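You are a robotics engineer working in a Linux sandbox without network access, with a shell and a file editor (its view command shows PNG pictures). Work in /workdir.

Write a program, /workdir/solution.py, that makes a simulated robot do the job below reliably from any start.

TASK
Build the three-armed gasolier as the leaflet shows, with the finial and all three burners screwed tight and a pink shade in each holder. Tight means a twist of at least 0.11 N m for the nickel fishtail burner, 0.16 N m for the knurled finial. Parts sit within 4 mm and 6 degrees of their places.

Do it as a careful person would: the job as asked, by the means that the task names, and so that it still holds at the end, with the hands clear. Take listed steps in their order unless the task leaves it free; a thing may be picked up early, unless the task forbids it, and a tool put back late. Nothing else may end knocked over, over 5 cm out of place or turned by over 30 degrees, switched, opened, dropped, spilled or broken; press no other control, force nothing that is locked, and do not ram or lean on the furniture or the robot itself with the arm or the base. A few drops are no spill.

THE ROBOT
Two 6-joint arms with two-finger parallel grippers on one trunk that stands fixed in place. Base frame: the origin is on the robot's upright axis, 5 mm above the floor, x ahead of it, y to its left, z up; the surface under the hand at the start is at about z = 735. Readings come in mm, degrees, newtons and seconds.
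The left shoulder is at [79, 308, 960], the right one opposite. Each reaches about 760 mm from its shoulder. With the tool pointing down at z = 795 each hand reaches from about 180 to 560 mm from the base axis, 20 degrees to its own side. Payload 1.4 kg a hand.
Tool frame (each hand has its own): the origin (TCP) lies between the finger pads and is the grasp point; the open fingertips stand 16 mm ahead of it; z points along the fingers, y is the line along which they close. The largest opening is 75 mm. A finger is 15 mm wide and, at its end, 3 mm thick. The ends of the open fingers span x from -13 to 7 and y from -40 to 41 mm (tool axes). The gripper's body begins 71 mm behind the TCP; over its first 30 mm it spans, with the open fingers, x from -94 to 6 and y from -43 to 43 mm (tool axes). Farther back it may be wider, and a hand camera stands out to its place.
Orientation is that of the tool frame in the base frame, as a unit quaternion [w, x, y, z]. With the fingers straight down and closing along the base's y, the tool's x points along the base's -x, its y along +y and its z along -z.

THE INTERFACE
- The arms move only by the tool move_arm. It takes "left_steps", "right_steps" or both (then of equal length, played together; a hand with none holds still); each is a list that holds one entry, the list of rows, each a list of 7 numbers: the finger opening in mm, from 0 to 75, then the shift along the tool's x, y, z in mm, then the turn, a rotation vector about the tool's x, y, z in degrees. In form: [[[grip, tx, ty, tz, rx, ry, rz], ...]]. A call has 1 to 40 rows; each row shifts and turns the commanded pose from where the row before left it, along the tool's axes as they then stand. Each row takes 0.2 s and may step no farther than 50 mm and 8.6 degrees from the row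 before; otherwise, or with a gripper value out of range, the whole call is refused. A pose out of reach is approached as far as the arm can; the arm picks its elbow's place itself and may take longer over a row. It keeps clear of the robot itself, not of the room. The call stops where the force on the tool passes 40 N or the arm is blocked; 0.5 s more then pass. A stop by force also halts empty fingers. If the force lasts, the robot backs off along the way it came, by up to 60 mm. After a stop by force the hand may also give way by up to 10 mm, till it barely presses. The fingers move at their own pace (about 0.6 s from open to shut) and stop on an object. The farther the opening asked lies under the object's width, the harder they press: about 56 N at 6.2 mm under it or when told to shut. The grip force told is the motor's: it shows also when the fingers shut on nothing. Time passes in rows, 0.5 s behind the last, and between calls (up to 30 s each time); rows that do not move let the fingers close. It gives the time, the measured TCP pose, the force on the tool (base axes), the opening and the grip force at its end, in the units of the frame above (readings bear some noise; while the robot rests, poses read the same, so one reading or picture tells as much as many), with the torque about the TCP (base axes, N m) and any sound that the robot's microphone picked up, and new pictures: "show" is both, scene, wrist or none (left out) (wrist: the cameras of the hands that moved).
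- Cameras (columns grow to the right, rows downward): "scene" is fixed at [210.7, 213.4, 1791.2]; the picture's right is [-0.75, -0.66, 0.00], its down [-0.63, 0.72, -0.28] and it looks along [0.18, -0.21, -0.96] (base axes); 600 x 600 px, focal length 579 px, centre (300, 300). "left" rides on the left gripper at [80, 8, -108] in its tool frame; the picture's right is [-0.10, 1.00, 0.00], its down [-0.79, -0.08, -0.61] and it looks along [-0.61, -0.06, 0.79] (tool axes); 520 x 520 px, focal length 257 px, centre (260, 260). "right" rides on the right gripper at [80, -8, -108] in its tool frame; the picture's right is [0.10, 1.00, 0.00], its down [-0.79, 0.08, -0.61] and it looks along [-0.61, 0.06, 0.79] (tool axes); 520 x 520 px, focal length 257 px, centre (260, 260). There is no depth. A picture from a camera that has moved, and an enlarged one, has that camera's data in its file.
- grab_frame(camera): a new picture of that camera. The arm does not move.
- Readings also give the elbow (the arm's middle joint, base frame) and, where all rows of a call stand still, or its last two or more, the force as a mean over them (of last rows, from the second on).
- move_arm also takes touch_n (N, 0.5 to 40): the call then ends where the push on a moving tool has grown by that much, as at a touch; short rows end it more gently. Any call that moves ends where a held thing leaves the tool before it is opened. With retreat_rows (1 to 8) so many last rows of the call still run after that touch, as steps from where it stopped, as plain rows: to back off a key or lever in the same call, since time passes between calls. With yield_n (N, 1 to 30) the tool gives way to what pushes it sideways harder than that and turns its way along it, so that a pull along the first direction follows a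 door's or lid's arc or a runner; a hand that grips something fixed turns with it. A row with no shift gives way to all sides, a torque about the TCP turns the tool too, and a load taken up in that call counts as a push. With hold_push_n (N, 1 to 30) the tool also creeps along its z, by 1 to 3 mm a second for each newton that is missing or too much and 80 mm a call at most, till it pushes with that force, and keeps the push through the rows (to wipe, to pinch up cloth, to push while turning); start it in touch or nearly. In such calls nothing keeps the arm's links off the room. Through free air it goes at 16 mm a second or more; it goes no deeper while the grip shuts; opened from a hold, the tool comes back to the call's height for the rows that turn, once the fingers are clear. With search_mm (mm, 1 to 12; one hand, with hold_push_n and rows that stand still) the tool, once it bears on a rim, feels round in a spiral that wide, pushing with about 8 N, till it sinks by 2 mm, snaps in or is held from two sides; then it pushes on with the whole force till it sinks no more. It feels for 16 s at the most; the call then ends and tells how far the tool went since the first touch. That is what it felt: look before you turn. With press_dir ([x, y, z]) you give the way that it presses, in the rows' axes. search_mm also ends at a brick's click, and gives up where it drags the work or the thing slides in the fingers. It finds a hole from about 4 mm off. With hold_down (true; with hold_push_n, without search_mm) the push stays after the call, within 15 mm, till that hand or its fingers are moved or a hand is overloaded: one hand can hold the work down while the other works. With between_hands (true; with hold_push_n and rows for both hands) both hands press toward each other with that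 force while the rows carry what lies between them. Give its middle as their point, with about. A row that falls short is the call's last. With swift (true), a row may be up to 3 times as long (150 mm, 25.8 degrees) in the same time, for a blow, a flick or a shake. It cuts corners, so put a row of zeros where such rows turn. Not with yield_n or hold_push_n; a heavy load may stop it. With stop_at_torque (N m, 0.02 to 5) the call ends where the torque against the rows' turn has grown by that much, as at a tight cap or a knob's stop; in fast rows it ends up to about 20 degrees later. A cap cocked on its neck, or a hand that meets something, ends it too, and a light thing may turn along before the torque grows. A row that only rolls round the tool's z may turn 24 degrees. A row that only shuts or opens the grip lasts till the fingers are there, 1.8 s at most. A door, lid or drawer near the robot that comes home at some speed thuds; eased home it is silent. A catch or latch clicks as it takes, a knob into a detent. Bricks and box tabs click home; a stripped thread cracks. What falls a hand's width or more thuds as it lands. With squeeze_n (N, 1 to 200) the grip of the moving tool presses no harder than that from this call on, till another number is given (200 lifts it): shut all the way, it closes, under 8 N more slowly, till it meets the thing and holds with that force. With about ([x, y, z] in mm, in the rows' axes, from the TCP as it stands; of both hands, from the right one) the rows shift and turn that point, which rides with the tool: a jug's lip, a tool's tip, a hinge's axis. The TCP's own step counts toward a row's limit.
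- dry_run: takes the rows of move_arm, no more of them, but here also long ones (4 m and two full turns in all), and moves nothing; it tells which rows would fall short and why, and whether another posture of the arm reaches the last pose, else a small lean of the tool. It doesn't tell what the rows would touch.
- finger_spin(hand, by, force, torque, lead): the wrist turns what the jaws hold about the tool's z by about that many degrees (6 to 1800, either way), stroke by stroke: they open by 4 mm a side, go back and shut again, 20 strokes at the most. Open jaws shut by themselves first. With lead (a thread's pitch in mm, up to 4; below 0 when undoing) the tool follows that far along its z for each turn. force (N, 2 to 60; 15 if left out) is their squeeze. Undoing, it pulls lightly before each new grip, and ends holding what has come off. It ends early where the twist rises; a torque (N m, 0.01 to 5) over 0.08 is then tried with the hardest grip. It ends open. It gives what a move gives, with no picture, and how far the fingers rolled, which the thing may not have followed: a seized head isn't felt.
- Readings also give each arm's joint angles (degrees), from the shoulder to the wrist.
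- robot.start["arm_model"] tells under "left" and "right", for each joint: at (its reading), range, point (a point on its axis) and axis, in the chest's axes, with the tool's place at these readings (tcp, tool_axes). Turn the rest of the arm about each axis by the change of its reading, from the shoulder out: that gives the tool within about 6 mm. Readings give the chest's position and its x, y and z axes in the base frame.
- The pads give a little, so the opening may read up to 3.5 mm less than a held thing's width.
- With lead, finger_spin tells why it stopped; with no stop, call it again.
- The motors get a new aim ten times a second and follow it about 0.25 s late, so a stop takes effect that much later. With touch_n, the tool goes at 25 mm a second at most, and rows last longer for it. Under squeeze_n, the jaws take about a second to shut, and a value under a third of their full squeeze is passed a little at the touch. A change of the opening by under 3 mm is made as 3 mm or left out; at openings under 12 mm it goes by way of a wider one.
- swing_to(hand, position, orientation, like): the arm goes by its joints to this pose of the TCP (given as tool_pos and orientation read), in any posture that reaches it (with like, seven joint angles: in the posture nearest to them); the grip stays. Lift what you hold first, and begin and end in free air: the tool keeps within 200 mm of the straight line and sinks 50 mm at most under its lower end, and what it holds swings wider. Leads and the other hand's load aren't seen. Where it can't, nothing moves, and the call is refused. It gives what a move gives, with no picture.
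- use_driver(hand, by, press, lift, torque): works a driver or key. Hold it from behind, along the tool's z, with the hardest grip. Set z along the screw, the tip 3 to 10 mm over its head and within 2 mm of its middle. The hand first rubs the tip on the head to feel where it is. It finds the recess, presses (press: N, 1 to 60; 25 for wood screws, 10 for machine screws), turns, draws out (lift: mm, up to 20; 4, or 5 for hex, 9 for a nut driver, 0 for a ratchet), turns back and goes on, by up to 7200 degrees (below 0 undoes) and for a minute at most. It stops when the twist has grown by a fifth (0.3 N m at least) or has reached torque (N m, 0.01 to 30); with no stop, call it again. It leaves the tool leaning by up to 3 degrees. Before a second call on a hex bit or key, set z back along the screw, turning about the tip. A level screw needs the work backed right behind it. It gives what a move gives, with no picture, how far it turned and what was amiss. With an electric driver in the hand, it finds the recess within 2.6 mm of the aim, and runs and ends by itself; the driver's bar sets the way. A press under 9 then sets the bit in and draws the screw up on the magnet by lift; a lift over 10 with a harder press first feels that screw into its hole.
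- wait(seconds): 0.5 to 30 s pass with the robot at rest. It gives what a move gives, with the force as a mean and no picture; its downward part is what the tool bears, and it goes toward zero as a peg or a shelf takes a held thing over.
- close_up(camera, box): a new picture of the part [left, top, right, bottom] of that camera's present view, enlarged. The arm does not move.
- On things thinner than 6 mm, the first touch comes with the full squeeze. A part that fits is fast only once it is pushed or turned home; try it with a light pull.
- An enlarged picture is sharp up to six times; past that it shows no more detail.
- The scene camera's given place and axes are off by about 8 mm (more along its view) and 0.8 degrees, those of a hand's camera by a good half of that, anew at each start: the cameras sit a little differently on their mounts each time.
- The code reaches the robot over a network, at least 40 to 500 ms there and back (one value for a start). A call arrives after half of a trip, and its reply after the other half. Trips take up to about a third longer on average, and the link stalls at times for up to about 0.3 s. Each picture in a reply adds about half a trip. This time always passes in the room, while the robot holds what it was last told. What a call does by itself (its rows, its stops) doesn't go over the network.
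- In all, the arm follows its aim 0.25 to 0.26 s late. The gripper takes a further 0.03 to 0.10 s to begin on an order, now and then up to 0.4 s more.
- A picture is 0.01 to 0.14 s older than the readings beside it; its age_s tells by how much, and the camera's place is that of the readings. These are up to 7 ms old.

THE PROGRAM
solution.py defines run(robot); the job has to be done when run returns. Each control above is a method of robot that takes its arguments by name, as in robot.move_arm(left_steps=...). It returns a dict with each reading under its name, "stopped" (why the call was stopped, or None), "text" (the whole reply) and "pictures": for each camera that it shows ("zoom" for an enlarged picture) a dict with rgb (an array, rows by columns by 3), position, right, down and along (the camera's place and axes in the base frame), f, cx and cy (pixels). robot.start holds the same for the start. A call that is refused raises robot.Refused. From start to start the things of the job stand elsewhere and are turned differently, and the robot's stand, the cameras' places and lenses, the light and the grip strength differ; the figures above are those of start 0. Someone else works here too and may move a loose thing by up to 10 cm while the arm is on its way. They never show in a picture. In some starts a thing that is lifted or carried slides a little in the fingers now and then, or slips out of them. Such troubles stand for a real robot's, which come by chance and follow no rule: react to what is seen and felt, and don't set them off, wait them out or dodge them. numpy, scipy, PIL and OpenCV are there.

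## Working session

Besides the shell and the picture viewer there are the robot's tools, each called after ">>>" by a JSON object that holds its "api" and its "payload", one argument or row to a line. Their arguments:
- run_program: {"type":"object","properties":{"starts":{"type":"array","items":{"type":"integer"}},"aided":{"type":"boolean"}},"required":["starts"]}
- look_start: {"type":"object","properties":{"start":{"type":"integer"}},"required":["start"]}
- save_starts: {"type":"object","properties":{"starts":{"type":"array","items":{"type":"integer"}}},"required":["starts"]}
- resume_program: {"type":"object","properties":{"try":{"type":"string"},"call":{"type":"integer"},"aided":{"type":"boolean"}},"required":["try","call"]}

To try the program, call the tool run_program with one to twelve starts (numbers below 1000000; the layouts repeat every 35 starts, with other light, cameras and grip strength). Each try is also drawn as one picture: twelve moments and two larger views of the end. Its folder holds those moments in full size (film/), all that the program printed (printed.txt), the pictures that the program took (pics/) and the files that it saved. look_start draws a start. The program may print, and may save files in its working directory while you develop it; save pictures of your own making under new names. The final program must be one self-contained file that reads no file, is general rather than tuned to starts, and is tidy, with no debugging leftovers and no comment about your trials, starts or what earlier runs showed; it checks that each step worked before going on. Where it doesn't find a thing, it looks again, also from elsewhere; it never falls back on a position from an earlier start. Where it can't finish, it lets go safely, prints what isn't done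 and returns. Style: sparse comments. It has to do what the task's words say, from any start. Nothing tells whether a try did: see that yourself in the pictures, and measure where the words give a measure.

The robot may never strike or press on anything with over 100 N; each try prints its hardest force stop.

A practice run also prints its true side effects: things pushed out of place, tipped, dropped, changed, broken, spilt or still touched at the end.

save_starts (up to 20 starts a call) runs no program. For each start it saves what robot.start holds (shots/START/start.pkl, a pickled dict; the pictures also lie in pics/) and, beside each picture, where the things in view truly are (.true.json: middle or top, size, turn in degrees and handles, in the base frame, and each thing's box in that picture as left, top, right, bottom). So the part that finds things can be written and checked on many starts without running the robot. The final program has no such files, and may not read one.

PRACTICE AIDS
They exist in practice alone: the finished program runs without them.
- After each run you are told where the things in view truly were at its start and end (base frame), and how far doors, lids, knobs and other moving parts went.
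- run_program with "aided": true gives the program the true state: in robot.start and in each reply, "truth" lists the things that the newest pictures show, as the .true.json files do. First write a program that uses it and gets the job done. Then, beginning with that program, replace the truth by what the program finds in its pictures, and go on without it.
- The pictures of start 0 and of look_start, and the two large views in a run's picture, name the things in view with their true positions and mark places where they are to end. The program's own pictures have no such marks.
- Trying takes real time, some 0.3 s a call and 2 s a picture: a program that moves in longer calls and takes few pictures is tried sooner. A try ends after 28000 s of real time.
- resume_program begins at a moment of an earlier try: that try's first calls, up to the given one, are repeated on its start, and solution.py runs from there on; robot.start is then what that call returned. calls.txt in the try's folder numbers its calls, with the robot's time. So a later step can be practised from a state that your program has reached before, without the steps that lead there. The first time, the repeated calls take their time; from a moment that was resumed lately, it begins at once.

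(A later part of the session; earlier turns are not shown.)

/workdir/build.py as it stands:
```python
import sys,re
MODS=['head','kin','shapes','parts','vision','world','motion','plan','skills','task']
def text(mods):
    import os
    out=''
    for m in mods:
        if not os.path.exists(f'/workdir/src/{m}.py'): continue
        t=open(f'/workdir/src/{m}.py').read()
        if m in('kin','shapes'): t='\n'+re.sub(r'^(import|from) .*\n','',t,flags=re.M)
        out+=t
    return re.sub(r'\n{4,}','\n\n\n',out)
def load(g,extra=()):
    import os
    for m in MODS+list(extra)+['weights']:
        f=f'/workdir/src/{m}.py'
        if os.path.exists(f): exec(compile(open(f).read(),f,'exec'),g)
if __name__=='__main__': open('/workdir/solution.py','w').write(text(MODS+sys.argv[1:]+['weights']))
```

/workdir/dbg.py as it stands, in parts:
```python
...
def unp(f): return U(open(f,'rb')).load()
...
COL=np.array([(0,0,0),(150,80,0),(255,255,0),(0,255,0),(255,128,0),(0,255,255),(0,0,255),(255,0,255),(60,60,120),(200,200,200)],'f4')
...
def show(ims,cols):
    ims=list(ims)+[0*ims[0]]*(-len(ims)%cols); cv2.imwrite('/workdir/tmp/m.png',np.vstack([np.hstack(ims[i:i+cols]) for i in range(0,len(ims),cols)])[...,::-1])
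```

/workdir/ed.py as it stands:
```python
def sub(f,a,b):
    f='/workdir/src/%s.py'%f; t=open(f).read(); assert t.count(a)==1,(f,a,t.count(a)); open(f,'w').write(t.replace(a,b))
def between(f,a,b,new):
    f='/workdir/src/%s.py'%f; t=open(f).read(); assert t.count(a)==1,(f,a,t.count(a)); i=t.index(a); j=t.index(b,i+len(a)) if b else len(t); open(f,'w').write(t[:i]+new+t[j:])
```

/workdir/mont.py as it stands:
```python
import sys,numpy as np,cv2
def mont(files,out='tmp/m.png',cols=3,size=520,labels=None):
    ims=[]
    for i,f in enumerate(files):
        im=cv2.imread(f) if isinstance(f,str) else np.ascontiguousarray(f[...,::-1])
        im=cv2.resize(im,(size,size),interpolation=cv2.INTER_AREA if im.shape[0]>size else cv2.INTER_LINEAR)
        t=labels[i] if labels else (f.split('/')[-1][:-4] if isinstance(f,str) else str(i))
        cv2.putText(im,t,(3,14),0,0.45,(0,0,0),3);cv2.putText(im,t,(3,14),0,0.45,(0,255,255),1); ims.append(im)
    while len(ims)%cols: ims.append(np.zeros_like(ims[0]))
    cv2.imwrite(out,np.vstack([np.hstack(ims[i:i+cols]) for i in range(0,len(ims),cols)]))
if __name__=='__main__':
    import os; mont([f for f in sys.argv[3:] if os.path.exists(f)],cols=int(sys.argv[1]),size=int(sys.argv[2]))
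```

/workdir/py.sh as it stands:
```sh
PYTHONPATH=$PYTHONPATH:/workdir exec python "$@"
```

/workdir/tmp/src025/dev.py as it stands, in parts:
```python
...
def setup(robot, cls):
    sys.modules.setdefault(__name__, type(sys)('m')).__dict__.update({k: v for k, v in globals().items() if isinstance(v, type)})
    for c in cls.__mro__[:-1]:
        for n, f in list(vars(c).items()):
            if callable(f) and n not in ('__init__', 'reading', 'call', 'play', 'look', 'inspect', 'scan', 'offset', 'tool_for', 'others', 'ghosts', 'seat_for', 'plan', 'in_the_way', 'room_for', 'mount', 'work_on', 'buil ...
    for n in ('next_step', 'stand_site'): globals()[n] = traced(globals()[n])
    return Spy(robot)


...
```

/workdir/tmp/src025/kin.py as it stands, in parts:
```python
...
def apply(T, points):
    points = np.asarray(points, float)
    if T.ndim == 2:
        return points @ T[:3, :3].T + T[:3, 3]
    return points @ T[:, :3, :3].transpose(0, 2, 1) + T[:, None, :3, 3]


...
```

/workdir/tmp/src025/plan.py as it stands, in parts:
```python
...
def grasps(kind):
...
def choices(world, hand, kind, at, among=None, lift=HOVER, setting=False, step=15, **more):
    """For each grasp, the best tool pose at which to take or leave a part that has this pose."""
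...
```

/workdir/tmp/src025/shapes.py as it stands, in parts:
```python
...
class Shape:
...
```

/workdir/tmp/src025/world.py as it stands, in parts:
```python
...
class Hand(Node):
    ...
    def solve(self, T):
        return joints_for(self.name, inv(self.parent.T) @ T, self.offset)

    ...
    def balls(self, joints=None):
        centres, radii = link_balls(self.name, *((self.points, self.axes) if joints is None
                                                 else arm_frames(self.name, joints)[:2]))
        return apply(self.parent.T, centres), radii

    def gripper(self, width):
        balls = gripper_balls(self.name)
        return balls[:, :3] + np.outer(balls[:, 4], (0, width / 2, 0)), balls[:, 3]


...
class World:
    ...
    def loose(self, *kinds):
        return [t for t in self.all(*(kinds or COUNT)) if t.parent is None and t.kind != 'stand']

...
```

>>> {"api": "run_program", "payload": {
  "starts": [141,144,146,152,156,159,166,173],
  "aided": true
}}

```text
start 141: the program ran to its end; ended at 2754 s after 1427 calls; force stops 0; side effects: none; picture: runs/025_start141/film.png
truly, at the start (base frame, mm): gasolier stand middle [477.0, 169.0, 812.0], turned -84.0 degrees; scroll arm middle [367.0, 262.0, 770.0], turned 96.0 degrees; pierced glass holder middle [470.0, -112.0, 762.0], turned 117.0 degrees; pink tulip shade middle [577.0, -304.0, 773.0], turned -164.0 degrees; scroll arm middle [627.0, 500.0, 770.0], turned -31.0 degrees; pierced glass holder middle [278.0, -228.0, 761.0], turned -108.0 degrees; pink tulip shade middle [270.0, 138.0, 779.0], turned -148.0 degrees; scroll arm middle [234.0, 365.0, 776.0], turned -73.0 degrees; pierced glass holder middle [641.0, -121.0, 753.0], turned -123.0 degrees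; pink tulip shade middle [467.0, -284.0, 779.0], turned 156.0 degrees; bronze hub cover middle [485.0, 391.0, 761.0], turned -110.0 degrees; nickel fishtail burner middle [338.0, 105.0, 754.0], turned 152.0 degrees; nickel fishtail burner middle [404.0, -113.0, 773.0], turned -86.0 degrees; nickel fishtail burner middle [574.0, -15.0, 754.0], turned 17.0 degrees; knurled finial middle [400.0, 573.0, 766.0], turned 103.0 degrees; gasolier glass parts board middle [419.0, -112.0, 750.0], turned -86.0 degrees
truly, at the end (base frame, mm): gasolier stand middle [397.0, 111.0, 812.0], turned -73.0 degrees; scroll arm middle [449.0, 127.0, 840.0], turned 17.0 degrees; pierced glass holder middle [488.0, 139.0, 862.0], turned 135.0 degrees; pink tulip shade middle [364.0, 6.0, 892.0], turned -63.0 degrees; scroll arm middle [340.0, 153.0, 840.0], turned 136.0 degrees; pierced glass holder middle [311.0, 180.0, 862.0], turned -62.0 degrees; pink tulip shade middle [488.0, 140.0, 891.0], turned 135.0 degrees; scroll arm middle [373.0, 45.0, 841.0], turned -103.0 degrees; pierced glass holder middle [364.0, 6.0, 863.0], turned -109.0 degrees; pink tulip shade middle [311.0, 181.0, 891.0], turned -83.0 degrees; bronze hub cover middle [387.0, 108.0, 860.0], turned -123.0 degrees; nickel fishtail burner middle [364.0, 6.0, 877.0], turned -23.0 degrees; knurled finial middle [387.0, 108.0, 884.0], turned -180.0 degrees; gasolier arm parts board middle [378.0, 456.0, 759.0], turned -86.0 degrees; gasolier glass parts board middle [419.0, -112.0, 750.0], turned -86.0 degrees; lantern plinth middle [536.0, 684.0, 814.0], turned -86.0 degrees
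Trying again: the arm was not gripped.
Trying again: the arm is not where it was.
Trying again: the arm was not gripped.
Trying again: no room to leave the arm.
Trying again: the finial has moved.
Trying again: the finial does not go on.
Trying again: the left arm fell short.
Trying again: the burner has moved.
Trying again: the burner has moved.
Trying again: the burner has moved.
Trying again: the burner has moved.
Trying again: the burner has moved.
Trying again: the burner has moved.
Trying again: the burner is not where it was.
The gasolier is built.

start 144: the program ran to its end; ended at 2168 s after 1105 calls; force stops 0; side effects: none; picture: runs/025_start144/film.png
truly, at the start (base frame, mm): gasolier stand middle [439.0, 176.0, 804.0], turned -89.0 degrees; scroll arm middle [231.0, 556.0, 769.0], turned -98.0 degrees; pierced glass holder middle [233.0, -39.0, 754.0], turned 33.0 degrees; pink tulip shade middle [308.0, 167.0, 771.0], turned 23.0 degrees; scroll arm middle [217.0, 200.0, 763.0], turned -91.0 degrees; pierced glass holder middle [511.0, -316.0, 745.0], turned 29.0 degrees; pink tulip shade middle [463.0, 23.0, 781.0], turned 71.0 degrees; scroll arm middle [409.0, 282.0, 763.0], turned 168.0 degrees; pierced glass holder middle [319.0, 41.0, 750.0], turned -144.0 degrees; pink tulip shade middle [479.0, -95.0, 781.0], turned -118.0 degrees; bronze hub cover middle [433.0, 380.0, 754.0], turned -70.0 degrees; nickel fishtail burner middle [556.0, -202.0, 747.0], turned -144.0 degrees; nickel fishtail burner middle [369.0, -111.0, 765.0], turned -88.0 degrees; nickel fishtail burner middle [506.0, -243.0, 756.0], turned 175.0 degrees; knurled finial middle [372.0, 567.0, 759.0], turned -160.0 degrees; gasolier glass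 parts board middle [384.0, -111.0, 742.0], turned -88.0 degrees
truly, at the end (base frame, mm): gasolier stand middle [361.0, 140.0, 804.0], turned -89.0 degrees; scroll arm middle [416.0, 139.0, 832.0], turned -1.0 degrees; pierced glass holder middle [297.0, 49.0, 854.0], turned -21.0 degrees; pink tulip shade middle [301.0, 232.0, 884.0], turned -134.0 degrees; scroll arm middle [320.0, 196.0, 833.0], turned 118.0 degrees; pierced glass holder middle [456.0, 139.0, 854.0], turned 92.0 degrees; pink tulip shade middle [297.0, 49.0, 883.0], turned -87.0 degrees; scroll arm middle [318.0, 84.0, 832.0], turned -121.0 degrees; pierced glass holder middle [301.0, 232.0, 855.0], turned 40.0 degrees; pink tulip shade middle [457.0, 138.0, 883.0], turned -87.0 degrees; bronze hub cover middle [351.0, 139.0, 852.0], turned 57.0 degrees; nickel fishtail burner middle [457.0, 138.0, 868.0], turned 174.0 degrees; knurled finial middle [351.0, 140.0, 876.0], turned 4.0 degrees; gasolier glass parts board middle [384.0, -111.0, 742.0], turned -88.0 degrees; gasolier arm parts board middle [368.0, 459.0, 751.0], turned -88.0 degrees
Trying again: stopped in row 6 (left hand): the held thing left the tool; the commanded pose is now the measured one.
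Trying again: stopped in row 6 (left hand): the held thing left the tool; the commanded pose is now the measured one.
Trying again: the burner has moved.
Trying again: the burner has moved.
Trying again: no room to leave the burner.
The gasolier is built.

start 146: the program ran to its end; ended at 1947 s after 950 calls; force stops 0; side effects: none; picture: runs/025_start146/film.png
truly, at the start (base frame, mm): gasolier stand middle [429.0, 161.0, 804.0], turned -106.0 degrees; scroll arm middle [234.0, 423.0, 768.0], turned -13.0 degrees; pierced glass holder middle [595.0, -298.0, 745.0], turned -112.0 degrees; pink tulip shade middle [266.0, 157.0, 771.0], turned 82.0 degrees; scroll arm middle [542.0, 444.0, 763.0], turned -81.0 degrees; pierced glass holder middle [347.0, -74.0, 754.0], turned 178.0 degrees; pink tulip shade middle [609.0, -173.0, 771.0], turned 80.0 degrees; scroll arm middle [389.0, 570.0, 768.0], turned -87.0 degrees; pierced glass holder middle [245.0, -66.0, 754.0], turned -178.0 degrees; pink tulip shade middle [361.0, 80.0, 766.0], turned -178.0 degrees; bronze hub cover middle [418.0, 329.0, 754.0], turned 33.0 degrees; nickel fishtail burner middle [350.0, -261.0, 756.0], turned 144.0 degrees; nickel fishtail burner middle [361.0, -128.0, 765.0], turned -89.0 degrees; nickel fishtail burner middle [424.0, -106.0, 756.0], turned 45.0 degrees; knurled finial middle [326.0, 464.0, 759.0], turned -30.0 degrees; gasolier arm parts board middle [361.0, 442.0, 751.0], turned -89.0 degrees
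truly, at the end (base frame, mm): gasolier stand middle [426.0, 162.0, 804.0], turned -72.0 degrees; scroll arm middle [369.0, 202.0, 832.0], turned 137.0 degrees; pierced glass holder middle [517.0, 188.0, 853.0], turned -59.0 degrees; pink tulip shade middle [338.0, 231.0, 883.0], turned 71.0 degrees; scroll arm middle [400.0, 96.0, 833.0], turned -106.0 degrees; pierced glass holder middle [338.0, 230.0, 853.0], turned -138.0 degrees; pink tulip shade middle [519.0, 188.0, 883.0], turned 143.0 degrees; scroll arm middle [479.0, 177.0, 832.0], turned 16.0 degrees; pierced glass holder middle [389.0, 57.0, 854.0], turned 57.0 degrees; pink tulip shade middle [389.0, 57.0, 884.0], turned -169.0 degrees; bronze hub cover middle [416.0, 158.0, 852.0], turned -79.0 degrees; nickel fishtail burner middle [518.0, 188.0, 867.0], turned -108.0 degrees; nickel fishtail burner middle [389.0, 57.0, 868.0], turned -133.0 degrees; nickel fishtail burner middle [338.0, 230.0, 867.0], turned -113.0 degrees; knurled finial middle [417.0, 159.0, 876.0], turned 57.0 degrees; gasolier arm parts board middle [361.0, 442.0, 751.0], turned -89.0 degrees
Trying again: no room to grip the holder.
Trying again: no room to grip the burner.
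Trying again: the shade has moved.
The gasolier is built.

start 152: the program ran to its end; ended at 1919 s after 1004 calls; force stops 0; side effects: none; picture: runs/025_start152/film.png
truly, at the start (base frame, mm): gasolier stand middle [455.0, 130.0, 807.0], turned -91.0 degrees; scroll arm middle [659.0, 410.0, 765.0], turned -173.0 degrees; pierced glass holder middle [510.0, -63.0, 757.0], turned -9.0 degrees; pink tulip shade middle [316.0, 30.0, 774.0], turned 0.0 degrees; scroll arm middle [275.0, 218.0, 765.0], turned 3.0 degrees; pierced glass holder middle [292.0, 111.0, 748.0], turned -88.0 degrees; pink tulip shade middle [611.0, -174.0, 774.0], turned -148.0 degrees; scroll arm middle [570.0, 234.0, 765.0], turned -93.0 degrees; pierced glass holder middle [652.0, -264.0, 748.0], turned 178.0 degrees; pink tulip shade middle [464.0, -372.0, 768.0], turned 0.0 degrees; bronze hub cover middle [326.0, 277.0, 756.0], turned -170.0 degrees; nickel fishtail burner middle [489.0, 39.0, 750.0], turned -103.0 degrees; nickel fishtail burner middle [368.0, -163.0, 768.0], turned -95.0 degrees; nickel fishtail burner middle [283.0, -53.0, 759.0], turned 59.0 degrees; knurled finial middle [427.0, 379.0, 761.0], turned -147.0 degrees; gasolier glass parts board middle [383.0, -164.0, 745.0], turned -95.0 degrees
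truly, at the end (base frame, mm): gasolier stand middle [440.0, 204.0, 807.0], turned -43.0 degrees; scroll arm middle [453.0, 135.0, 836.0], turned -73.0 degrees; pierced glass holder middle [331.0, 222.0, 857.0], turned 70.0 degrees; pink tulip shade middle [507.0, 272.0, 886.0], turned 59.0 degrees; scroll arm middle [371.0, 212.0, 835.0], turned 166.0 degrees; pierced glass holder middle [506.0, 272.0, 856.0], turned 17.0 degrees; pink tulip shade middle [332.0, 222.0, 886.0], turned -100.0 degrees; scroll arm middle [479.0, 243.0, 835.0], turned 46.0 degrees; pierced glass holder middle [465.0, 96.0, 857.0], turned -113.0 degrees; pink tulip shade middle [465.0, 96.0, 887.0], turned -159.0 degrees; bronze hub cover middle [434.0, 197.0, 855.0], turned -85.0 degrees; knurled finial middle [434.0, 196.0, 879.0], turned 154.0 degrees; gasolier arm parts board middle [398.0, 416.0, 754.0], turned -91.0 degrees; gasolier glass parts board middle [383.0, -164.0, 745.0], turned -95.0 degrees; lantern plinth middle [575.0, 629.0, 809.0], turned -91.0 degrees
Trying again: the burner has moved.
Trying again: the burner is not where it was.
The gasolier is built.

start 156: the program ran to its end; ended at 1921 s after 928 calls; force stops 0; side effects: none; picture: runs/025_start156/film.png
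truly, at the start (base frame, mm): gasolier stand middle [440.0, 148.0, 809.0], turned -94.0 degrees; scroll arm middle [305.0, 447.0, 776.0], turned -94.0 degrees; pierced glass holder middle [213.0, -204.0, 759.0], turned 123.0 degrees; pink tulip shade middle [414.0, -71.0, 785.0], turned -92.0 degrees; scroll arm middle [375.0, 443.0, 776.0], turned -94.0 degrees; pierced glass holder middle [312.0, 154.0, 749.0], turned 83.0 degrees; pink tulip shade middle [547.0, -135.0, 776.0], turned 176.0 degrees; scroll arm middle [489.0, 278.0, 773.0], turned 108.0 degrees; pierced glass holder middle [291.0, -242.0, 759.0], turned -76.0 degrees; pink tulip shade middle [390.0, -223.0, 785.0], turned -3.0 degrees; bronze hub cover middle [545.0, 475.0, 758.0], turned 17.0 degrees; nickel fishtail burner middle [284.0, -307.0, 751.0], turned -49.0 degrees; nickel fishtail burner middle [347.0, -131.0, 770.0], turned -94.0 degrees; nickel fishtail burner middle [354.0, 40.0, 751.0], turned -141.0 degrees; knurled finial middle [562.0, 356.0, 754.0], turned 47.0 degrees; gasolier glass parts board middle [362.0, -132.0, 746.0], turned -94.0 degrees
truly, at the end (base frame, mm): gasolier stand middle [367.0, 215.0, 809.0], turned -93.0 degrees; scroll arm middle [321.0, 162.0, 836.0], turned -124.0 degrees; pierced glass holder middle [308.0, 309.0, 858.0], turned -163.0 degrees; pink tulip shade middle [464.0, 209.0, 887.0], turned -66.0 degrees; scroll arm middle [327.0, 273.0, 837.0], turned 117.0 degrees; pierced glass holder middle [463.0, 210.0, 857.0], turned 159.0 degrees; pink tulip shade middle [308.0, 310.0, 888.0], turned -95.0 degrees; scroll arm middle [422.0, 212.0, 836.0], turned -3.0 degrees; pierced glass holder middle [298.0, 127.0, 857.0], turned 140.0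 degrees; pink tulip shade middle [297.0, 127.0, 887.0], turned 65.0 degrees; bronze hub cover middle [357.0, 216.0, 857.0], turned 76.0 degrees; nickel fishtail burner middle [298.0, 128.0, 871.0], turned 120.0 degrees; nickel fishtail burner middle [308.0, 310.0, 872.0], turned 44.0 degrees; nickel fishtail burner middle [463.0, 210.0, 871.0], turned -130.0 degrees; knurled finial middle [357.0, 216.0, 881.0], turned -165.0 degrees; gasolier glass parts board middle [362.0, -132.0, 746.0], turned -94.0 degrees
Trying again: the left arm fell short.
Trying again: no clear way for the left hand.
The gasolier is built.

start 159: the program ran to its end; ended at 1343 s after 699 calls; force stops 0; side effects: none; picture: runs/025_start159/film.png
truly, at the start (base frame, mm): gasolier stand middle [464.0, 184.0, 809.0], turned -88.0 degrees; scroll arm middle [271.0, 402.0, 773.0], turned -48.0 degrees; pierced glass holder middle [559.0, 72.0, 749.0], turned 110.0 degrees; pink tulip shade middle [342.0, 79.0, 776.0], turned -166.0 degrees; scroll arm middle [472.0, 277.0, 767.0], turned 179.0 degrees; pierced glass holder middle [511.0, -28.0, 759.0], turned -82.0 degrees; pink tulip shade middle [303.0, -144.0, 785.0], turned 75.0 degrees; scroll arm middle [300.0, 179.0, 767.0], turned -162.0 degrees; pierced glass holder middle [499.0, -332.0, 749.0], turned 149.0 degrees; pink tulip shade middle [632.0, -164.0, 770.0], turned 94.0 degrees; bronze hub cover middle [517.0, 502.0, 758.0], turned 27.0 degrees; nickel fishtail burner middle [251.0, -214.0, 751.0], turned -158.0 degrees; nickel fishtail burner middle [397.0, -103.0, 770.0], turned -88.0 degrees; nickel fishtail burner middle [248.0, -23.0, 754.0], turned 166.0 degrees; knurled finial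 middle [417.0, 564.0, 763.0], turned 37.0 degrees; gasolier glass parts board middle [412.0, -102.0, 747.0], turned -88.0 degrees
truly, at the end (base frame, mm): gasolier stand middle [434.0, 262.0, 809.0], turned -38.0 degrees; scroll arm middle [452.0, 194.0, 837.0], turned -68.0 degrees; pierced glass holder middle [497.0, 333.0, 859.0], turned -10.0 degrees; pink tulip shade middle [342.0, 79.0, 776.0], turned -166.0 degrees; scroll arm middle [364.0, 263.0, 837.0], turned 172.0 degrees; pierced glass holder middle [323.0, 269.0, 859.0], turned 6.0 degrees; pink tulip shade middle [303.0, -144.0, 785.0], turned 75.0 degrees; scroll arm middle [470.0, 303.0, 837.0], turned 48.0 degrees; pierced glass holder middle [468.0, 156.0, 859.0], turned -130.0 degrees; pink tulip shade middle [632.0, -164.0, 770.0], turned 94.0 degrees; bronze hub cover middle [428.0, 254.0, 857.0], turned -144.0 degrees; nickel fishtail burner middle [251.0, -214.0, 751.0], turned -158.0 degrees; nickel fishtail burner middle [497.0, 333.0, 873.0], turned -56.0 degrees; nickel fishtail burner middle [383.0, -263.0, 751.0], turned 47.0 degrees; knurled finial middle [428.0, 254.0, 881.0], turned 170.0 degrees; gasolier arm parts board middle [396.0, 467.0, 756.0], turned -88.0 degrees
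Trying again: no room to grip the burner.
Trying again: no clear way for the left hand.
Trying again: no clear way for the left hand.
Trying again: no clear way for the left hand.
Trying again: no clear way for the left hand.
Trying again: no clear way for the left hand.
Trying again: no clear way for the left hand.
Trying again: no clear way for the left hand.
Trying again: no clear way for the left hand.
Trying again: no clear way for the left hand.
Trying again: no clear way for the left hand.
Trying again: no clear way for the left hand.
Trying again: no clear way for the left hand.
Trying again: no clear way for the left hand.
Giving up: the burner could not be fitted. Not done: burner, burner, shade, shade, shade.

start 166: the program ran to its end; ended at 1579 s after 790 calls; force stops 0; side effects: none; picture: runs/025_start166/film.png
truly, at the start (base frame, mm): gasolier stand middle [442.0, 75.0, 812.0], turned -97.0 degrees; scroll arm middle [322.0, 381.0, 780.0], turned -97.0 degrees; pierced glass holder middle [287.0, -404.0, 753.0], turned -116.0 degrees; pink tulip shade middle [494.0, -43.0, 780.0], turned 5.0 degrees; scroll arm middle [291.0, 102.0, 771.0], turned -68.0 degrees; pierced glass holder middle [594.0, -265.0, 753.0], turned 128.0 degrees; pink tulip shade middle [370.0, -116.0, 789.0], turned 26.0 degrees; scroll arm middle [461.0, 364.0, 780.0], turned -97.0 degrees; pierced glass holder middle [252.0, -285.0, 762.0], turned -164.0 degrees; pink tulip shade middle [308.0, 0.0, 780.0], turned -4.0 degrees; bronze hub cover middle [566.0, 430.0, 762.0], turned -120.0 degrees; nickel fishtail burner middle [551.0, 100.0, 755.0], turned -122.0 degrees; nickel fishtail burner middle [333.0, -199.0, 773.0], turned -97.0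 degrees; nickel fishtail burner middle [394.0, -21.0, 755.0], turned 174.0 degrees; knurled finial middle [337.0, 226.0, 757.0], turned -47.0 degrees; gasolier glass parts board middle [348.0, -201.0, 750.0], turned -97.0 degrees
truly, at the end (base frame, mm): gasolier stand middle [385.0, 164.0, 812.0], turned -73.0 degrees; scroll arm middle [437.0, 180.0, 841.0], turned 17.0 degrees; pierced glass holder middle [476.0, 192.0, 863.0], turned 92.0 degrees; pink tulip shade middle [494.0, -43.0, 780.0], turned 5.0 degrees; scroll arm middle [329.0, 207.0, 841.0], turned 134.0 degrees; pierced glass holder middle [346.0, 60.0, 863.0], turned 156.0 degrees; pink tulip shade middle [370.0, -116.0, 789.0], turned 26.0 degrees; scroll arm middle [358.0, 99.0, 841.0], turned -107.0 degrees; pierced glass holder middle [301.0, 236.0, 862.0], turned -144.0 degrees; pink tulip shade middle [308.0, 0.0, 780.0], turned -4.0 degrees; bronze hub cover middle [375.0, 161.0, 860.0], turned -160.0 degrees; nickel fishtail burner middle [551.0, 100.0, 755.0], turned -122.0 degrees; nickel fishtail burner middle [346.0, 60.0, 877.0], turned -136.0 degrees; nickel fishtail burner middle [301.0, 236.0, 876.0], turned 44.0 degrees; knurled finial middle [375.0, 161.0, 884.0], turned -111.0 degrees; gasolier glass parts board middle [348.0, -201.0, 750.0], turned -97.0 degrees
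Trying again: the burner is not where it was.
Trying again: the burner has moved.
Trying again: the burner has moved.
Trying again: no burner can be reached.
Trying again: no burner can be reached.
Trying again: no burner can be reached.
Trying again: no burner can be reached.
Trying again: no burner can be reached.
Trying again: no burner can be reached.
Trying again: no burner can be reached.
Trying again: no burner can be reached.
Trying again: no burner can be reached.
Trying again: no burner can be reached.
Trying again: no burner can be reached.
Trying again: no burner can be reached.
Trying again: no burner can be reached.
Trying again: no burner can be reached.
Giving up: the burner could not be fitted. Not done: burner, shade, shade, shade.

start 173: the program ran to its end; ended at 2351 s after 1031 calls; force stops 0; side effects: none; picture: runs/025_start173/film.png
truly, at the start (base frame, mm): gasolier stand middle [447.0, 127.0, 800.0], turned -82.0 degrees; scroll arm middle [294.0, 523.0, 764.0], turned -103.0 degrees; pierced glass holder middle [501.0, -109.0, 747.0], turned -178.0 degrees; pink tulip shade middle [495.0, -8.0, 767.0], turned -93.0 degrees; scroll arm middle [323.0, 286.0, 764.0], turned 73.0 degrees; pierced glass holder middle [251.0, -112.0, 750.0], turned 73.0 degrees; pink tulip shade middle [238.0, -355.0, 761.0], turned -8.0 degrees; scroll arm middle [418.0, 407.0, 768.0], turned -94.0 degrees; pierced glass holder middle [257.0, -15.0, 750.0], turned -102.0 degrees; pink tulip shade middle [541.0, -220.0, 767.0], turned 156.0 degrees; bronze hub cover middle [469.0, 289.0, 750.0], turned -77.0 degrees; nickel fishtail burner middle [372.0, -305.0, 745.0], turned -51.0 degrees; nickel fishtail burner middle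 [327.0, -153.0, 761.0], turned -95.0 degrees; nickel fishtail burner middle [445.0, -128.0, 752.0], turned 179.0 degrees; knurled finial middle [376.0, 516.0, 755.0], turned -73.0 degrees; gasolier arm parts board middle [373.0, 406.0, 747.0], turned -94.0 degrees
truly, at the end (base frame, mm): gasolier stand middle [375.0, 137.0, 800.0], turned -85.0 degrees; scroll arm middle [336.0, 78.0, 828.0], turned -117.0 degrees; pierced glass holder middle [470.0, 143.0, 849.0], turned -136.0 degrees; pink tulip shade middle [471.0, 143.0, 879.0], turned -76.0 degrees; scroll arm middle [429.0, 141.0, 828.0], turned 4.0 degrees; pierced glass holder middle [317.0, 41.0, 849.0], turned 126.0 degrees; pink tulip shade middle [317.0, 42.0, 879.0], turned -175.0 degrees; scroll arm middle [329.0, 190.0, 829.0], turned 123.0 degrees; pierced glass holder middle [307.0, 224.0, 850.0], turned -122.0 degrees; pink tulip shade middle [307.0, 225.0, 880.0], turned -148.0 degrees; bronze hub cover middle [365.0, 137.0, 848.0], turned 144.0 degrees; nickel fishtail burner middle [470.0, 144.0, 863.0], turned -83.0 degrees; gasolier leaflet middle [674.0, 127.0, 866.0], turned -95.0 degrees; gasolier arm parts board middle [373.0, 406.0, 747.0], turned -94.0 degrees; gasolier glass parts board middle [342.0, -154.0, 738.0], turned -95.0 degrees
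Trying again: the finial has moved.
Trying again: the finial has moved.
Trying again: the finial has moved.
The gasolier is built.
```

```bash
cd /workdir; cp -r src tmp/src025; for s in 141 144 146 152 156 159 166 173; do echo "== $s $(tail -1 runs/025_start$s/log.txt)"; grep -E " (screw_tight|twist|SEATED (finial|burner))" runs/025_start$s/log.txt | awk '/screw_tight/{printf "%s %s %s %s:", $1,$4,substr($5,1,3),$NF; on=1} / twist /{printf " %s/%s", $4,$(NF-1)} /SEATED/{if(on){$1=$2=$3=$4="";print $0}; on=0}' | sed -E 's/ +/ /g' | cut -c1-230; done; cat runs/025_*/log.txt | grep -E "TEXT|SAG|STOPPED" | awk '{$1=$2="";print}' | sed -E 's/[-0-9.]+/N/g; s/ +/ /g' | sort | uniq -c | sort -rn | cut -c1-220 | head -20
```

```text
== 141 1427  2748  cpu 352.337890839
695 left fin g(0,24,0.0): 0.15/y-150 0.21/y-159 0.12/y-168 0.32/y-174 0.21/y-175 0.31/y179 [0.2 0.4 0.1] True <388 108 884 y179 t0>
907 left bur g(10,20,0.0): 0.0/y-65 0.05/y-83 -0.01/y-94 0.05/y-112 0.11/y-123 0.23/y-132 0.13/y-134 0.31/y-137 [ 0.3 -0.1 0.8] True <488 140 876 y-137 t1>
1018 left bur g(0,20,0.0): 0.14/y-30 0.11/y-36 0.22/y-43 0.29/y-48 [0.2 0.1 0.7] True <315 185 876 y-48 t0>
1254 left bur g(0,20,0.0): 0.08/y58 -0.01/y48 0.06/y31 -0.03/y19 0.05/y3 0.09/y-7 0.25/y-17 0.33/y-23 [0.3 0.3 0.5] True <364 6 877 y-23 t0>
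== 144 1105  2164  cpu 250.450028279
401 left fin g(0,24,0.0): 0.22/y19 0.29/y10 0.28/y2 [0.3 0.5 0.7] True <351 140 876 y2 t0>
673 left bur g(0,20,0.0): 0.15/y-158 0.3/y-158 0.17/y-159 [0.4 0.3 1.2] True <301 232 869 y-159 t0>
805 left bur g(0,20,0.0): 0.26/y-110 0.23/y-116 0.21/y-116 [0.3 0.2 0.4] True <298 49 869 y-116 t1>
954 left bur g(0,20,0.0): 0.03/y97 -0.01/y78 -0.04/y61 0.01/y43 0.0/y25 -0.01/y7 -0.01/y-11 0.0/y-29 0.05/y-47 0.02/y-58 0.04/y-76 -0.01/y-94 0.03/y-113 0.04/y-116 -0.01/y-134 0.02/y-152 0.05/y-169 0.12/y-179 0.26/y173 0.22/y172 [
== 146  950  1942  cpu 169.482167948
358 left fin g(0,24,0.0): 0.19/y79 0.21/y71 0.09/y69 0.23/y66 0.19/y59 0.23/y57 0.27/y54 [0.2 0.7 0.3] True <416 158 876 y54 t0>
591 left bur g(0,20,0.0): 0.11/y-104 0.23/y-112 0.32/y-118 [0. 0.3 1. ] True <343 233 868 y-117 t0>
684 left bur g(0,20,0.0): 0.04/y179 0.03/y161 -0.02/y144 -0.02/y127 0.01/y109 -0.02/y91 0.04/y73 0.03/y56 0.02/y39 -0.06/y21 0.0/y3 0.02/y-15 0.0/y-28 0.04/y-46 -0.01/y-64 0.03/y-81 0.01/y-98 0.06/y-115 0.21/y-123 0.2/y-130 0.29/y
814 left bur g(10,20,0.0): -0.01/y3 0.04/y-15 0.0/y-34 0.02/y-51 0.0/y-69 0.04/y-86 0.18/y-102 0.28/y-108 0.18/y-109 [0.1 0.2 0.5] True <518 188 868 y-109 t1>
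== 152 1004  1914  cpu 206.089789883
323 left fin g(0,24,0.0): 0.14/y-173 0.21/y178 0.15/y173 0.17/y171 0.21/y164 0.29/y156 0.21/y155 [0.5 0.5 0.3] True <433 196 879 y155 t0>
575 left bur g(10,20,0.0): 0.02/y-64 0.03/y-82 0.06/y-100 0.01/y-111 0.0/y-129 0.0/y-147 0.11/y-164 0.07/y-168 0.17/y-175 0.18/y179 0.14/y178 0.16/y177 0.19/y176 0.16/y176 0.15/y175 [ 0.1 -0.1 0.8] True <508 270 871 y176 t0>
708 left bur g(0,20,0.0): 0.16/y-162 0.15/y-162 0.22/y-163 [0.1 0. 1.3] True <332 225 871 y-162 t0>
827 left bur g(10,20,0.0): -0.06/y97 0.05/y79 -0.04/y68 0.02/y50 0.02/y33 0.04/y15 0.05/y-2 0.05/y-12 0.14/y-19 0.21/y-26 0.18/y-28 [0.3 0.1 0.8] True <465 96 872 y-28 t0>
== 156  928  1915  cpu 164.284863971
329 left fin g(0,24,0.0): 0.28/y-156 0.19/y-164 0.21/y-170 [0.1 0.5 0.2] True <357 216 881 y-170 t0>
539 left bur g(0,20,0.0): 0.05/y160 -0.03/y150 0.03/y131 -0.01/y113 -0.05/y95 0.03/y77 -0.04/y59 0.03/y41 0.02/y22 0.02/y4 0.01/y-14 0.01/y-32 0.0/y-50 -0.01/y-53 0.01/y-72 0.06/y-89 -0.03/y-100 0.08/y-117 0.17/y-125 0.24/y-132 0.
690 left bur g(0,20,0.0): 0.14/y51 0.2/y43 0.27/y39 [ 0.5 -0. 0.8] True <313 312 873 y40 t0>
811 left bur g(0,20,0.0): -0.01/y-165 0.02/y177 -0.04/y160 0.06/y142 0.08/y132 0.08/y128 0.21/y122 0.24/y117 [0.3 0.3 1. ] True <295 130 873 y118 t0>
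== 159  699  1298  cpu 196.803519286
409 left fin g(0,24,0.0): 0.21/y-152 0.14/y-156 0.18/y-162 0.22/y-171 0.25/y-178 0.15/y180 0.21/y178 0.24/y175 0.13/y173 0.32/y170 [0.4 0.5 0.5] True <428 254 881 y170 t0>
661 left bur g(0,20,0.0): 0.2/y-53 0.18/y-53 0.27/y-57 [ 0.5 -0. 0.8] True <497 333 873 y-56 t0>
== 166  790  1579  cpu 237.199265518
379 left fin g(0,24,0.0): 0.13/y-88 0.23/y-96 0.27/y-105 0.23/y-113 [0.2 0.5 0.4] True <376 161 884 y-113 t0>
643 left bur g(0,20,0.0): 0.1/y58 0.25/y48 0.35/y43 [0. 0.1 0.9] True <302 236 877 y43 t0>
747 left bur g(0,20,0.0): 0.11/y-124 0.26/y-131 0.28/y-136 [0.2 0.2 0.8] True <346 60 877 y-136 t0>
== 173 1031  2346  cpu 217.368813707
374 left fin g(0,24,0.0): 0.22/y24 0.16/y17 0.06/y15 0.31/y7 0.18/y4 0.3/y1 [0.4 0.6 0.8] True <363 140 872 y1 t0>
610 left bur g(0,20,0.0): -0.01/y-51 0.1/y-68 0.13/y-71 0.26/y-78 0.33/y-83 [0.5 0.2 0.7] True <468 151 864 y-82 t0>
730 left bur g(0,20,0.0): 0.16/y-125 0.23/y-131 0.16/y-132 [0.4 0.2 0.8] True <302 226 865 y-131 t0>
832 left bur g(0,20,0.0): 0.01/y-148 0.05/y-166 0.08/y-177 -0.01/y172 0.05/y154 0.04/y143 0.04/y126 0.05/y108 0.02/y97 0.04/y79 0.02/y61 0.02/y44 0.05/y26 0.0/y15 -0.01/y2 0.0/y-16 0.06/y-34 -0.06/y-45 0.06/y-63 0.06/y-73 0.2/y-82
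      7  STOPPED stopped in row N (left hand): the held thing left the tool; the commanded pose is now the measured one
      7  SAG right [ N N N N N N]
      2  SAG left [ N N N N N N]
      1  SAG right [N N N N N N]
```

View /workdir/runs/025_start156/film.png

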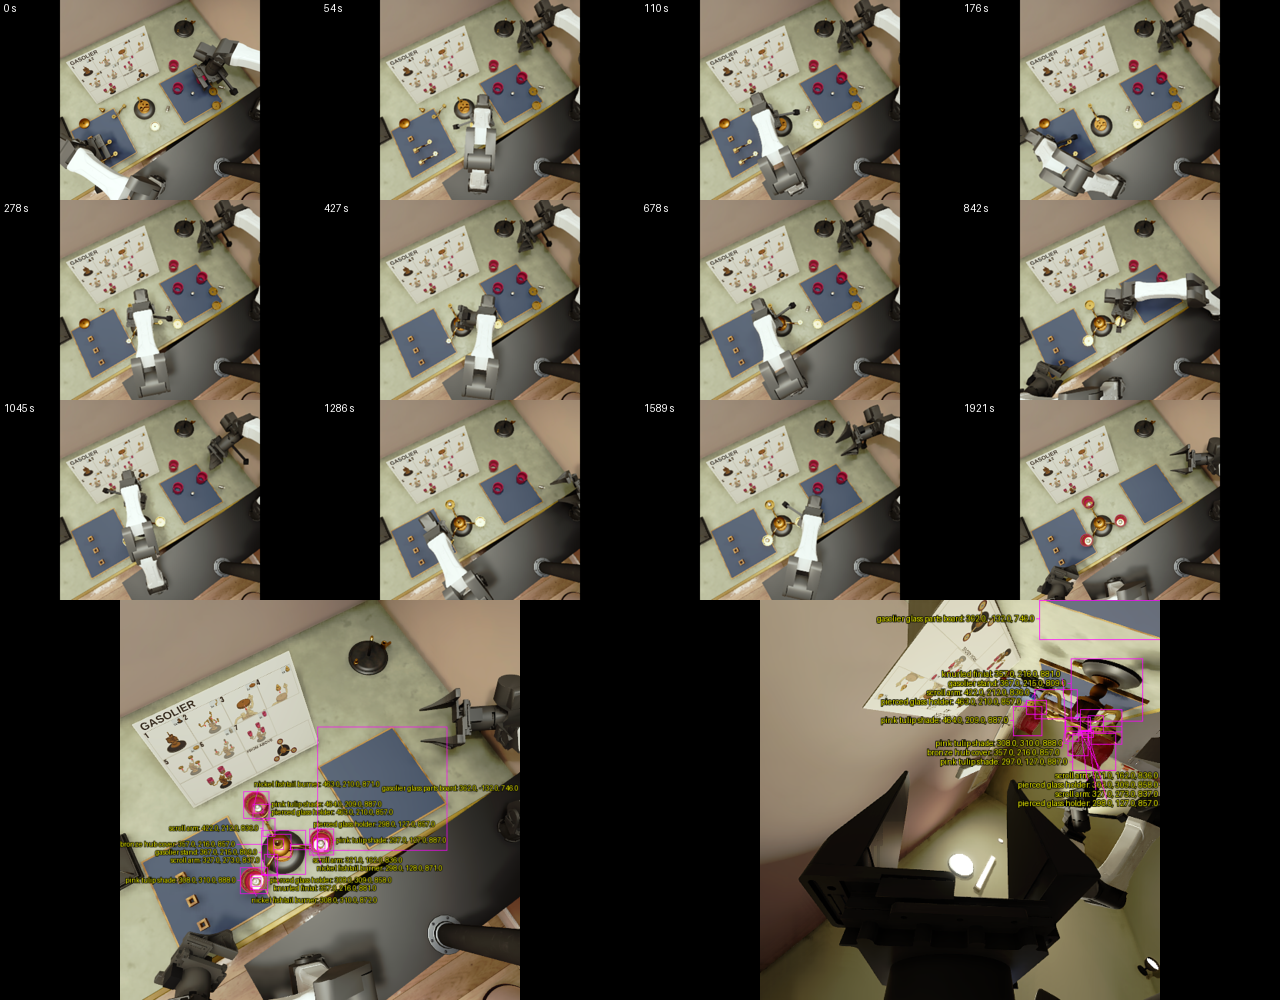

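```bash
cd /workdir && cat > t.sh <<'E'
# t.sh RUN from to : raw log between calls
awk -v a=$2 -v b=$3 '$1>=a && $1<=b' runs/$1/log.txt | grep -vE " (glide|feel|off|set_grip|next_step|free_hand|recover|park|make_way) ?" | sed -E 's/np.float64\(([-0-9]*\.[0-9]?)[0-9e-]*\)/\1/g; s/ +/ /g; s/\. / /g; s/\.\]/]/g' | awk '{$2="";print}' | uniq | cut -c1-${4:-130}
E
cat > m.sh <<'E'
# m.sh RUN : moves and troubles only
grep -E " (move|move_stand|TROUBLE|take_stock|put_aside|tighten|SAG|STOPPED) ?" runs/$1/log.txt | sed -E 's/ +/ /g; s/\. / /g; s/\.\]/]/g; s/\.[0-9]+//g; s/\) [a-z]+\[.*$/)/; s/\[ /[/g' | awk '{$2="";print}' | uniq | cut -c1-${2:-100}
E
sh m.sh 025_start159 | tail -22 | head -9;  sh m.sh 025_start166 | tail -12; sh t.sh 025_start166 750 790 | head -50
```

```text
681  move burner[247 -216 746] (left g(110,20,2) [283 6 754]/88 False 20)
681  TROUBLE no clear way for the left hand
681  take_stock
690  move burner[247 -216 746] (left g(110,20,2) [282 15 754]/88 False 22)
690  TROUBLE no clear way for the left hand
690  move burner[247 -216 746] (left g(110,20,2) [282 15 754]/88 False 24)
690  TROUBLE no clear way for the left hand
690  move burner[247 -216 746] (left g(110,20,2) [282 15 754]/88 False 25)
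690  TROUBLE no clear way for the left hand
437  SAG right [-0 10 -22 1 -6 -0]
470  move holder[286 -404 754] (right g(0,51,0) [260 -91 754]/0 False 8)
491  move holder[262 -91 762] (left g(10,51,0) [475 193 854]/1 True 4)
527  move burner[393 -20 755] (left g(-70,20,0) [349 326 763]/88 False 12)
555  move burner[347 345 765] (left g(70,20,0) [298 234 858]/1 True 7)
589  tighten burner[297 235 857]
658  move burner[332 -199 773] (right g(0,20,0) [351 60 858]/1 True 5)
689  tighten burner[352 60 858]
746  STOPPED stopped in row 29 (left hand): the held thing left the tool; the commanded pose is now 
747  TROUBLE stopped in row 29 (left hand): the held thing left the tool; the commanded pose is now 
762  take_stock
775  take_stock
752  -> ([348.6 61.2 890.9]/0 240.00)
753  twist 0.11 [0.2 0 0.6] <347 60 877 y-124 t0>
755  left x2.2 0.2s sta hol(4) bur-
755  twist 0.26 [0.7 0 1.8] <346 60 877 y-131 t0>
757  left x2.2 0.3s sta cov hol bur
757  twist 0.28 [0.5 0 1.5] <346 60 877 y-136 t0>
758  rise left
759  verify burner[345 62 858]
760  left x2.9 0.3s sta cov hol bur
761  right x5.5 0.4s sta arm cov hol hol(2) bur fin
762  scene x6.7 0.5s arm cov hol bur sha sha hol bur fin
762  SEATED burner [0.2 0.2 0.8] True <346 60 877 y-136 t0>
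762  -> True
762  reserved
762  -> [[367.5 175.5 814.1]
762  reserved
762  -> [[367.5 175.5 814.1]
762  reserved
762  -> [[367.5 175.5 814.1]
762  reserved
762  -> [[367.5 175.5 814.1]
762  reserved
762  -> [[367.5 175.5 814.1]
762  reserved
762  -> [[367.5 175.5 814.1]
762  reserved
762  -> [[367.5 175.5 814.1]
762  reserved
762  -> [[367.5 175.5 814.1]
762  reserved
762  -> [[367.5 175.5 814.1]
762  reserved
762  -> [[367.5 175.5 814.1]
762  take_stock
763  scene x1.6 0.8s sta arm arm cov hol bur sha sha hol hol bur sha fin bur
764  scene x2.2 0.4s sta arm cov hol sha fin bur
765  scene x2.2 0.7s sta arm arm cov hol bur sha sha hol hol bur sha fin
766  scene x3.5 0.1s sha
767  scene x3.8 0.6s sta arm arm cov hol bur hol hol bur sha fin bur
768  left x1.3 0.5s sta cov hol sha sha hol hol bur sha
769  left x1.4 0.5s sta cov hol sha sha hol bur sha bur
770  left x1.4 0.5s sta cov hol bur sha hol hol bur bur
771  left x2.3 0.4s sta cov bur hol
772  left x2.0 0.4s sta cov hol hol bur
773  right x1.1 0.7s sta arm arm cov hol bur sha sha hol hol bur sha fin
774  right x1.9 0.4s sta arm hol sha sha sha bur
775  right x1.0 0.5s sta arm arm cov hol bur- sha sha hol hol bur sha fin
775  reserved
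775  -> [[367.5 175.5 814.1]
775  reserved
```

```bash
cd /workdir && python - <<'E'
from ed import *
sub('dev',"'ghosts', ","'ghosts', 'reserved', ")
E
cat >> dbg.py <<'E'
def state(run,n=10**6):
    ns=sorted(int(os.path.basename(f)[1:-4]) for f in glob.glob(f'/workdir/runs/{run}/s[0-9]*.pkl')); n=max(k for k in ns if k<=n)
    return unp(f'/workdir/runs/{run}/s{n}.pkl')[0]
def topview(W,extra=(),k=.7):
    im=np.full((int(900*k),int(1400*k),3),255,'u1'); px=lambda X:np.round(np.c_[800-X[:,1],850-X[:,0]]*k).astype('i4')
    for sh,T,col in [(s,W.room,(200,200,200)) for s in FURNITURE]+[(t.shape,t.T,(190,200,230) if t.kind in BOARDS else tuple(map(int,.8*COL[CLASSES.index(t.kind.replace('nipple','stand'))]))) for t in W.things]+[(RACK_SOCKETS,W.one('rack').T,(120,80,0))]:
        for so in sh.solids: cv2.fillConvexPoly(im,cv2.convexHull(px(apply(T,Shape([so]).corners))),col)
    cv2.polylines(im,[cv2.convexHull(px(PLATE.corners))],True,(0,0,0))
    for h,T in [(h,h.T) for h in W.hands.values()]+list(extra):
        c,r=h.gripper(h.width); b,rb=h.balls(h.solve(T)[0])
        for u,q in zip(px(np.vstack([apply(T,c),b])),np.r_[r,rb]): cv2.circle(im,tuple(u),int(q*k),(90,90,90))
    return im
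E
cat > tmp/a.py <<'E'
from dbg import *
ims=[]
for run in ('025_start166','025_start159'):
    g=state(run); W=g.world; ex=[]
    for p in W.loose('burner'):
        print(p.place,p.T[:3,2],g.site[:3,3])
        for h in g.hands:
            C=choices(W,h,'burner',p.T); ok=[(gr.angle,gr.width,round(c.cost,1)) for gr,c in zip(grasps('burner'),C) if np.isfinite(c.cost)]; print(h.name,str(ok).replace('np.float64',''))
            C2=choices(W,h,'burner',p.T,ignore=[t for t in W.things if t is not p]); print('  free',[gr.angle for gr,c in zip(grasps('burner'),C2) if np.isfinite(c.cost)])
            if ok: ex.append((h,min(C,key=lambda c:c.cost).T))
    ims.append(topview(W,ex[:1],.5))
show(ims,2)
E
sh py.sh tmp/a.py
```

```text
[550.67 101.2  754.19] [-0.85  0.53 -0.01] [376.63 161.98 746.95]
left []
  free [-70, -60, -50, -70, -60, -50, -40]
right []
  free [0, 0]
[ 247.42 -215.64  745.73] [ 0.37 -0.93  0.  ] [428.22 251.16 738.29]
left [(110, 19.7, (3.7))]
  free [110, 120]
right []
  free []
[ 379.96 -265.76  745.93] [-0.72  0.69  0.  ] [428.22 251.16 738.29]
left []
  free [-50, -50]
right [(-120, 19.7, (1.1)), (-110, 19.7, (0.7)), (-100, 19.7, (0.6)), (-90, 19.7, (0.6)), (-80, 19.7, (0.6)), (-70, 19.7, (1.4)), (-120, 19.7, (0.9)), (-110, 19.7, (0.7)), (-100, 19.7, (0.6)), (-90, 19.7, (0.6)), (-80, 19.7, (0.6)), (-70, 19.7, (0.9)), (-60, 19.7, (2.2)), (-50, 19.7, (7.7)), (0, 37, (1.3)), (0, 37, (1.3))]
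  free [-120, -110, -100, -90, -80, -70, -60, -50, -40, -120, -110, -100, -90, -80, -70, -60, -50, -40, 70, 80, 0, 0]
```

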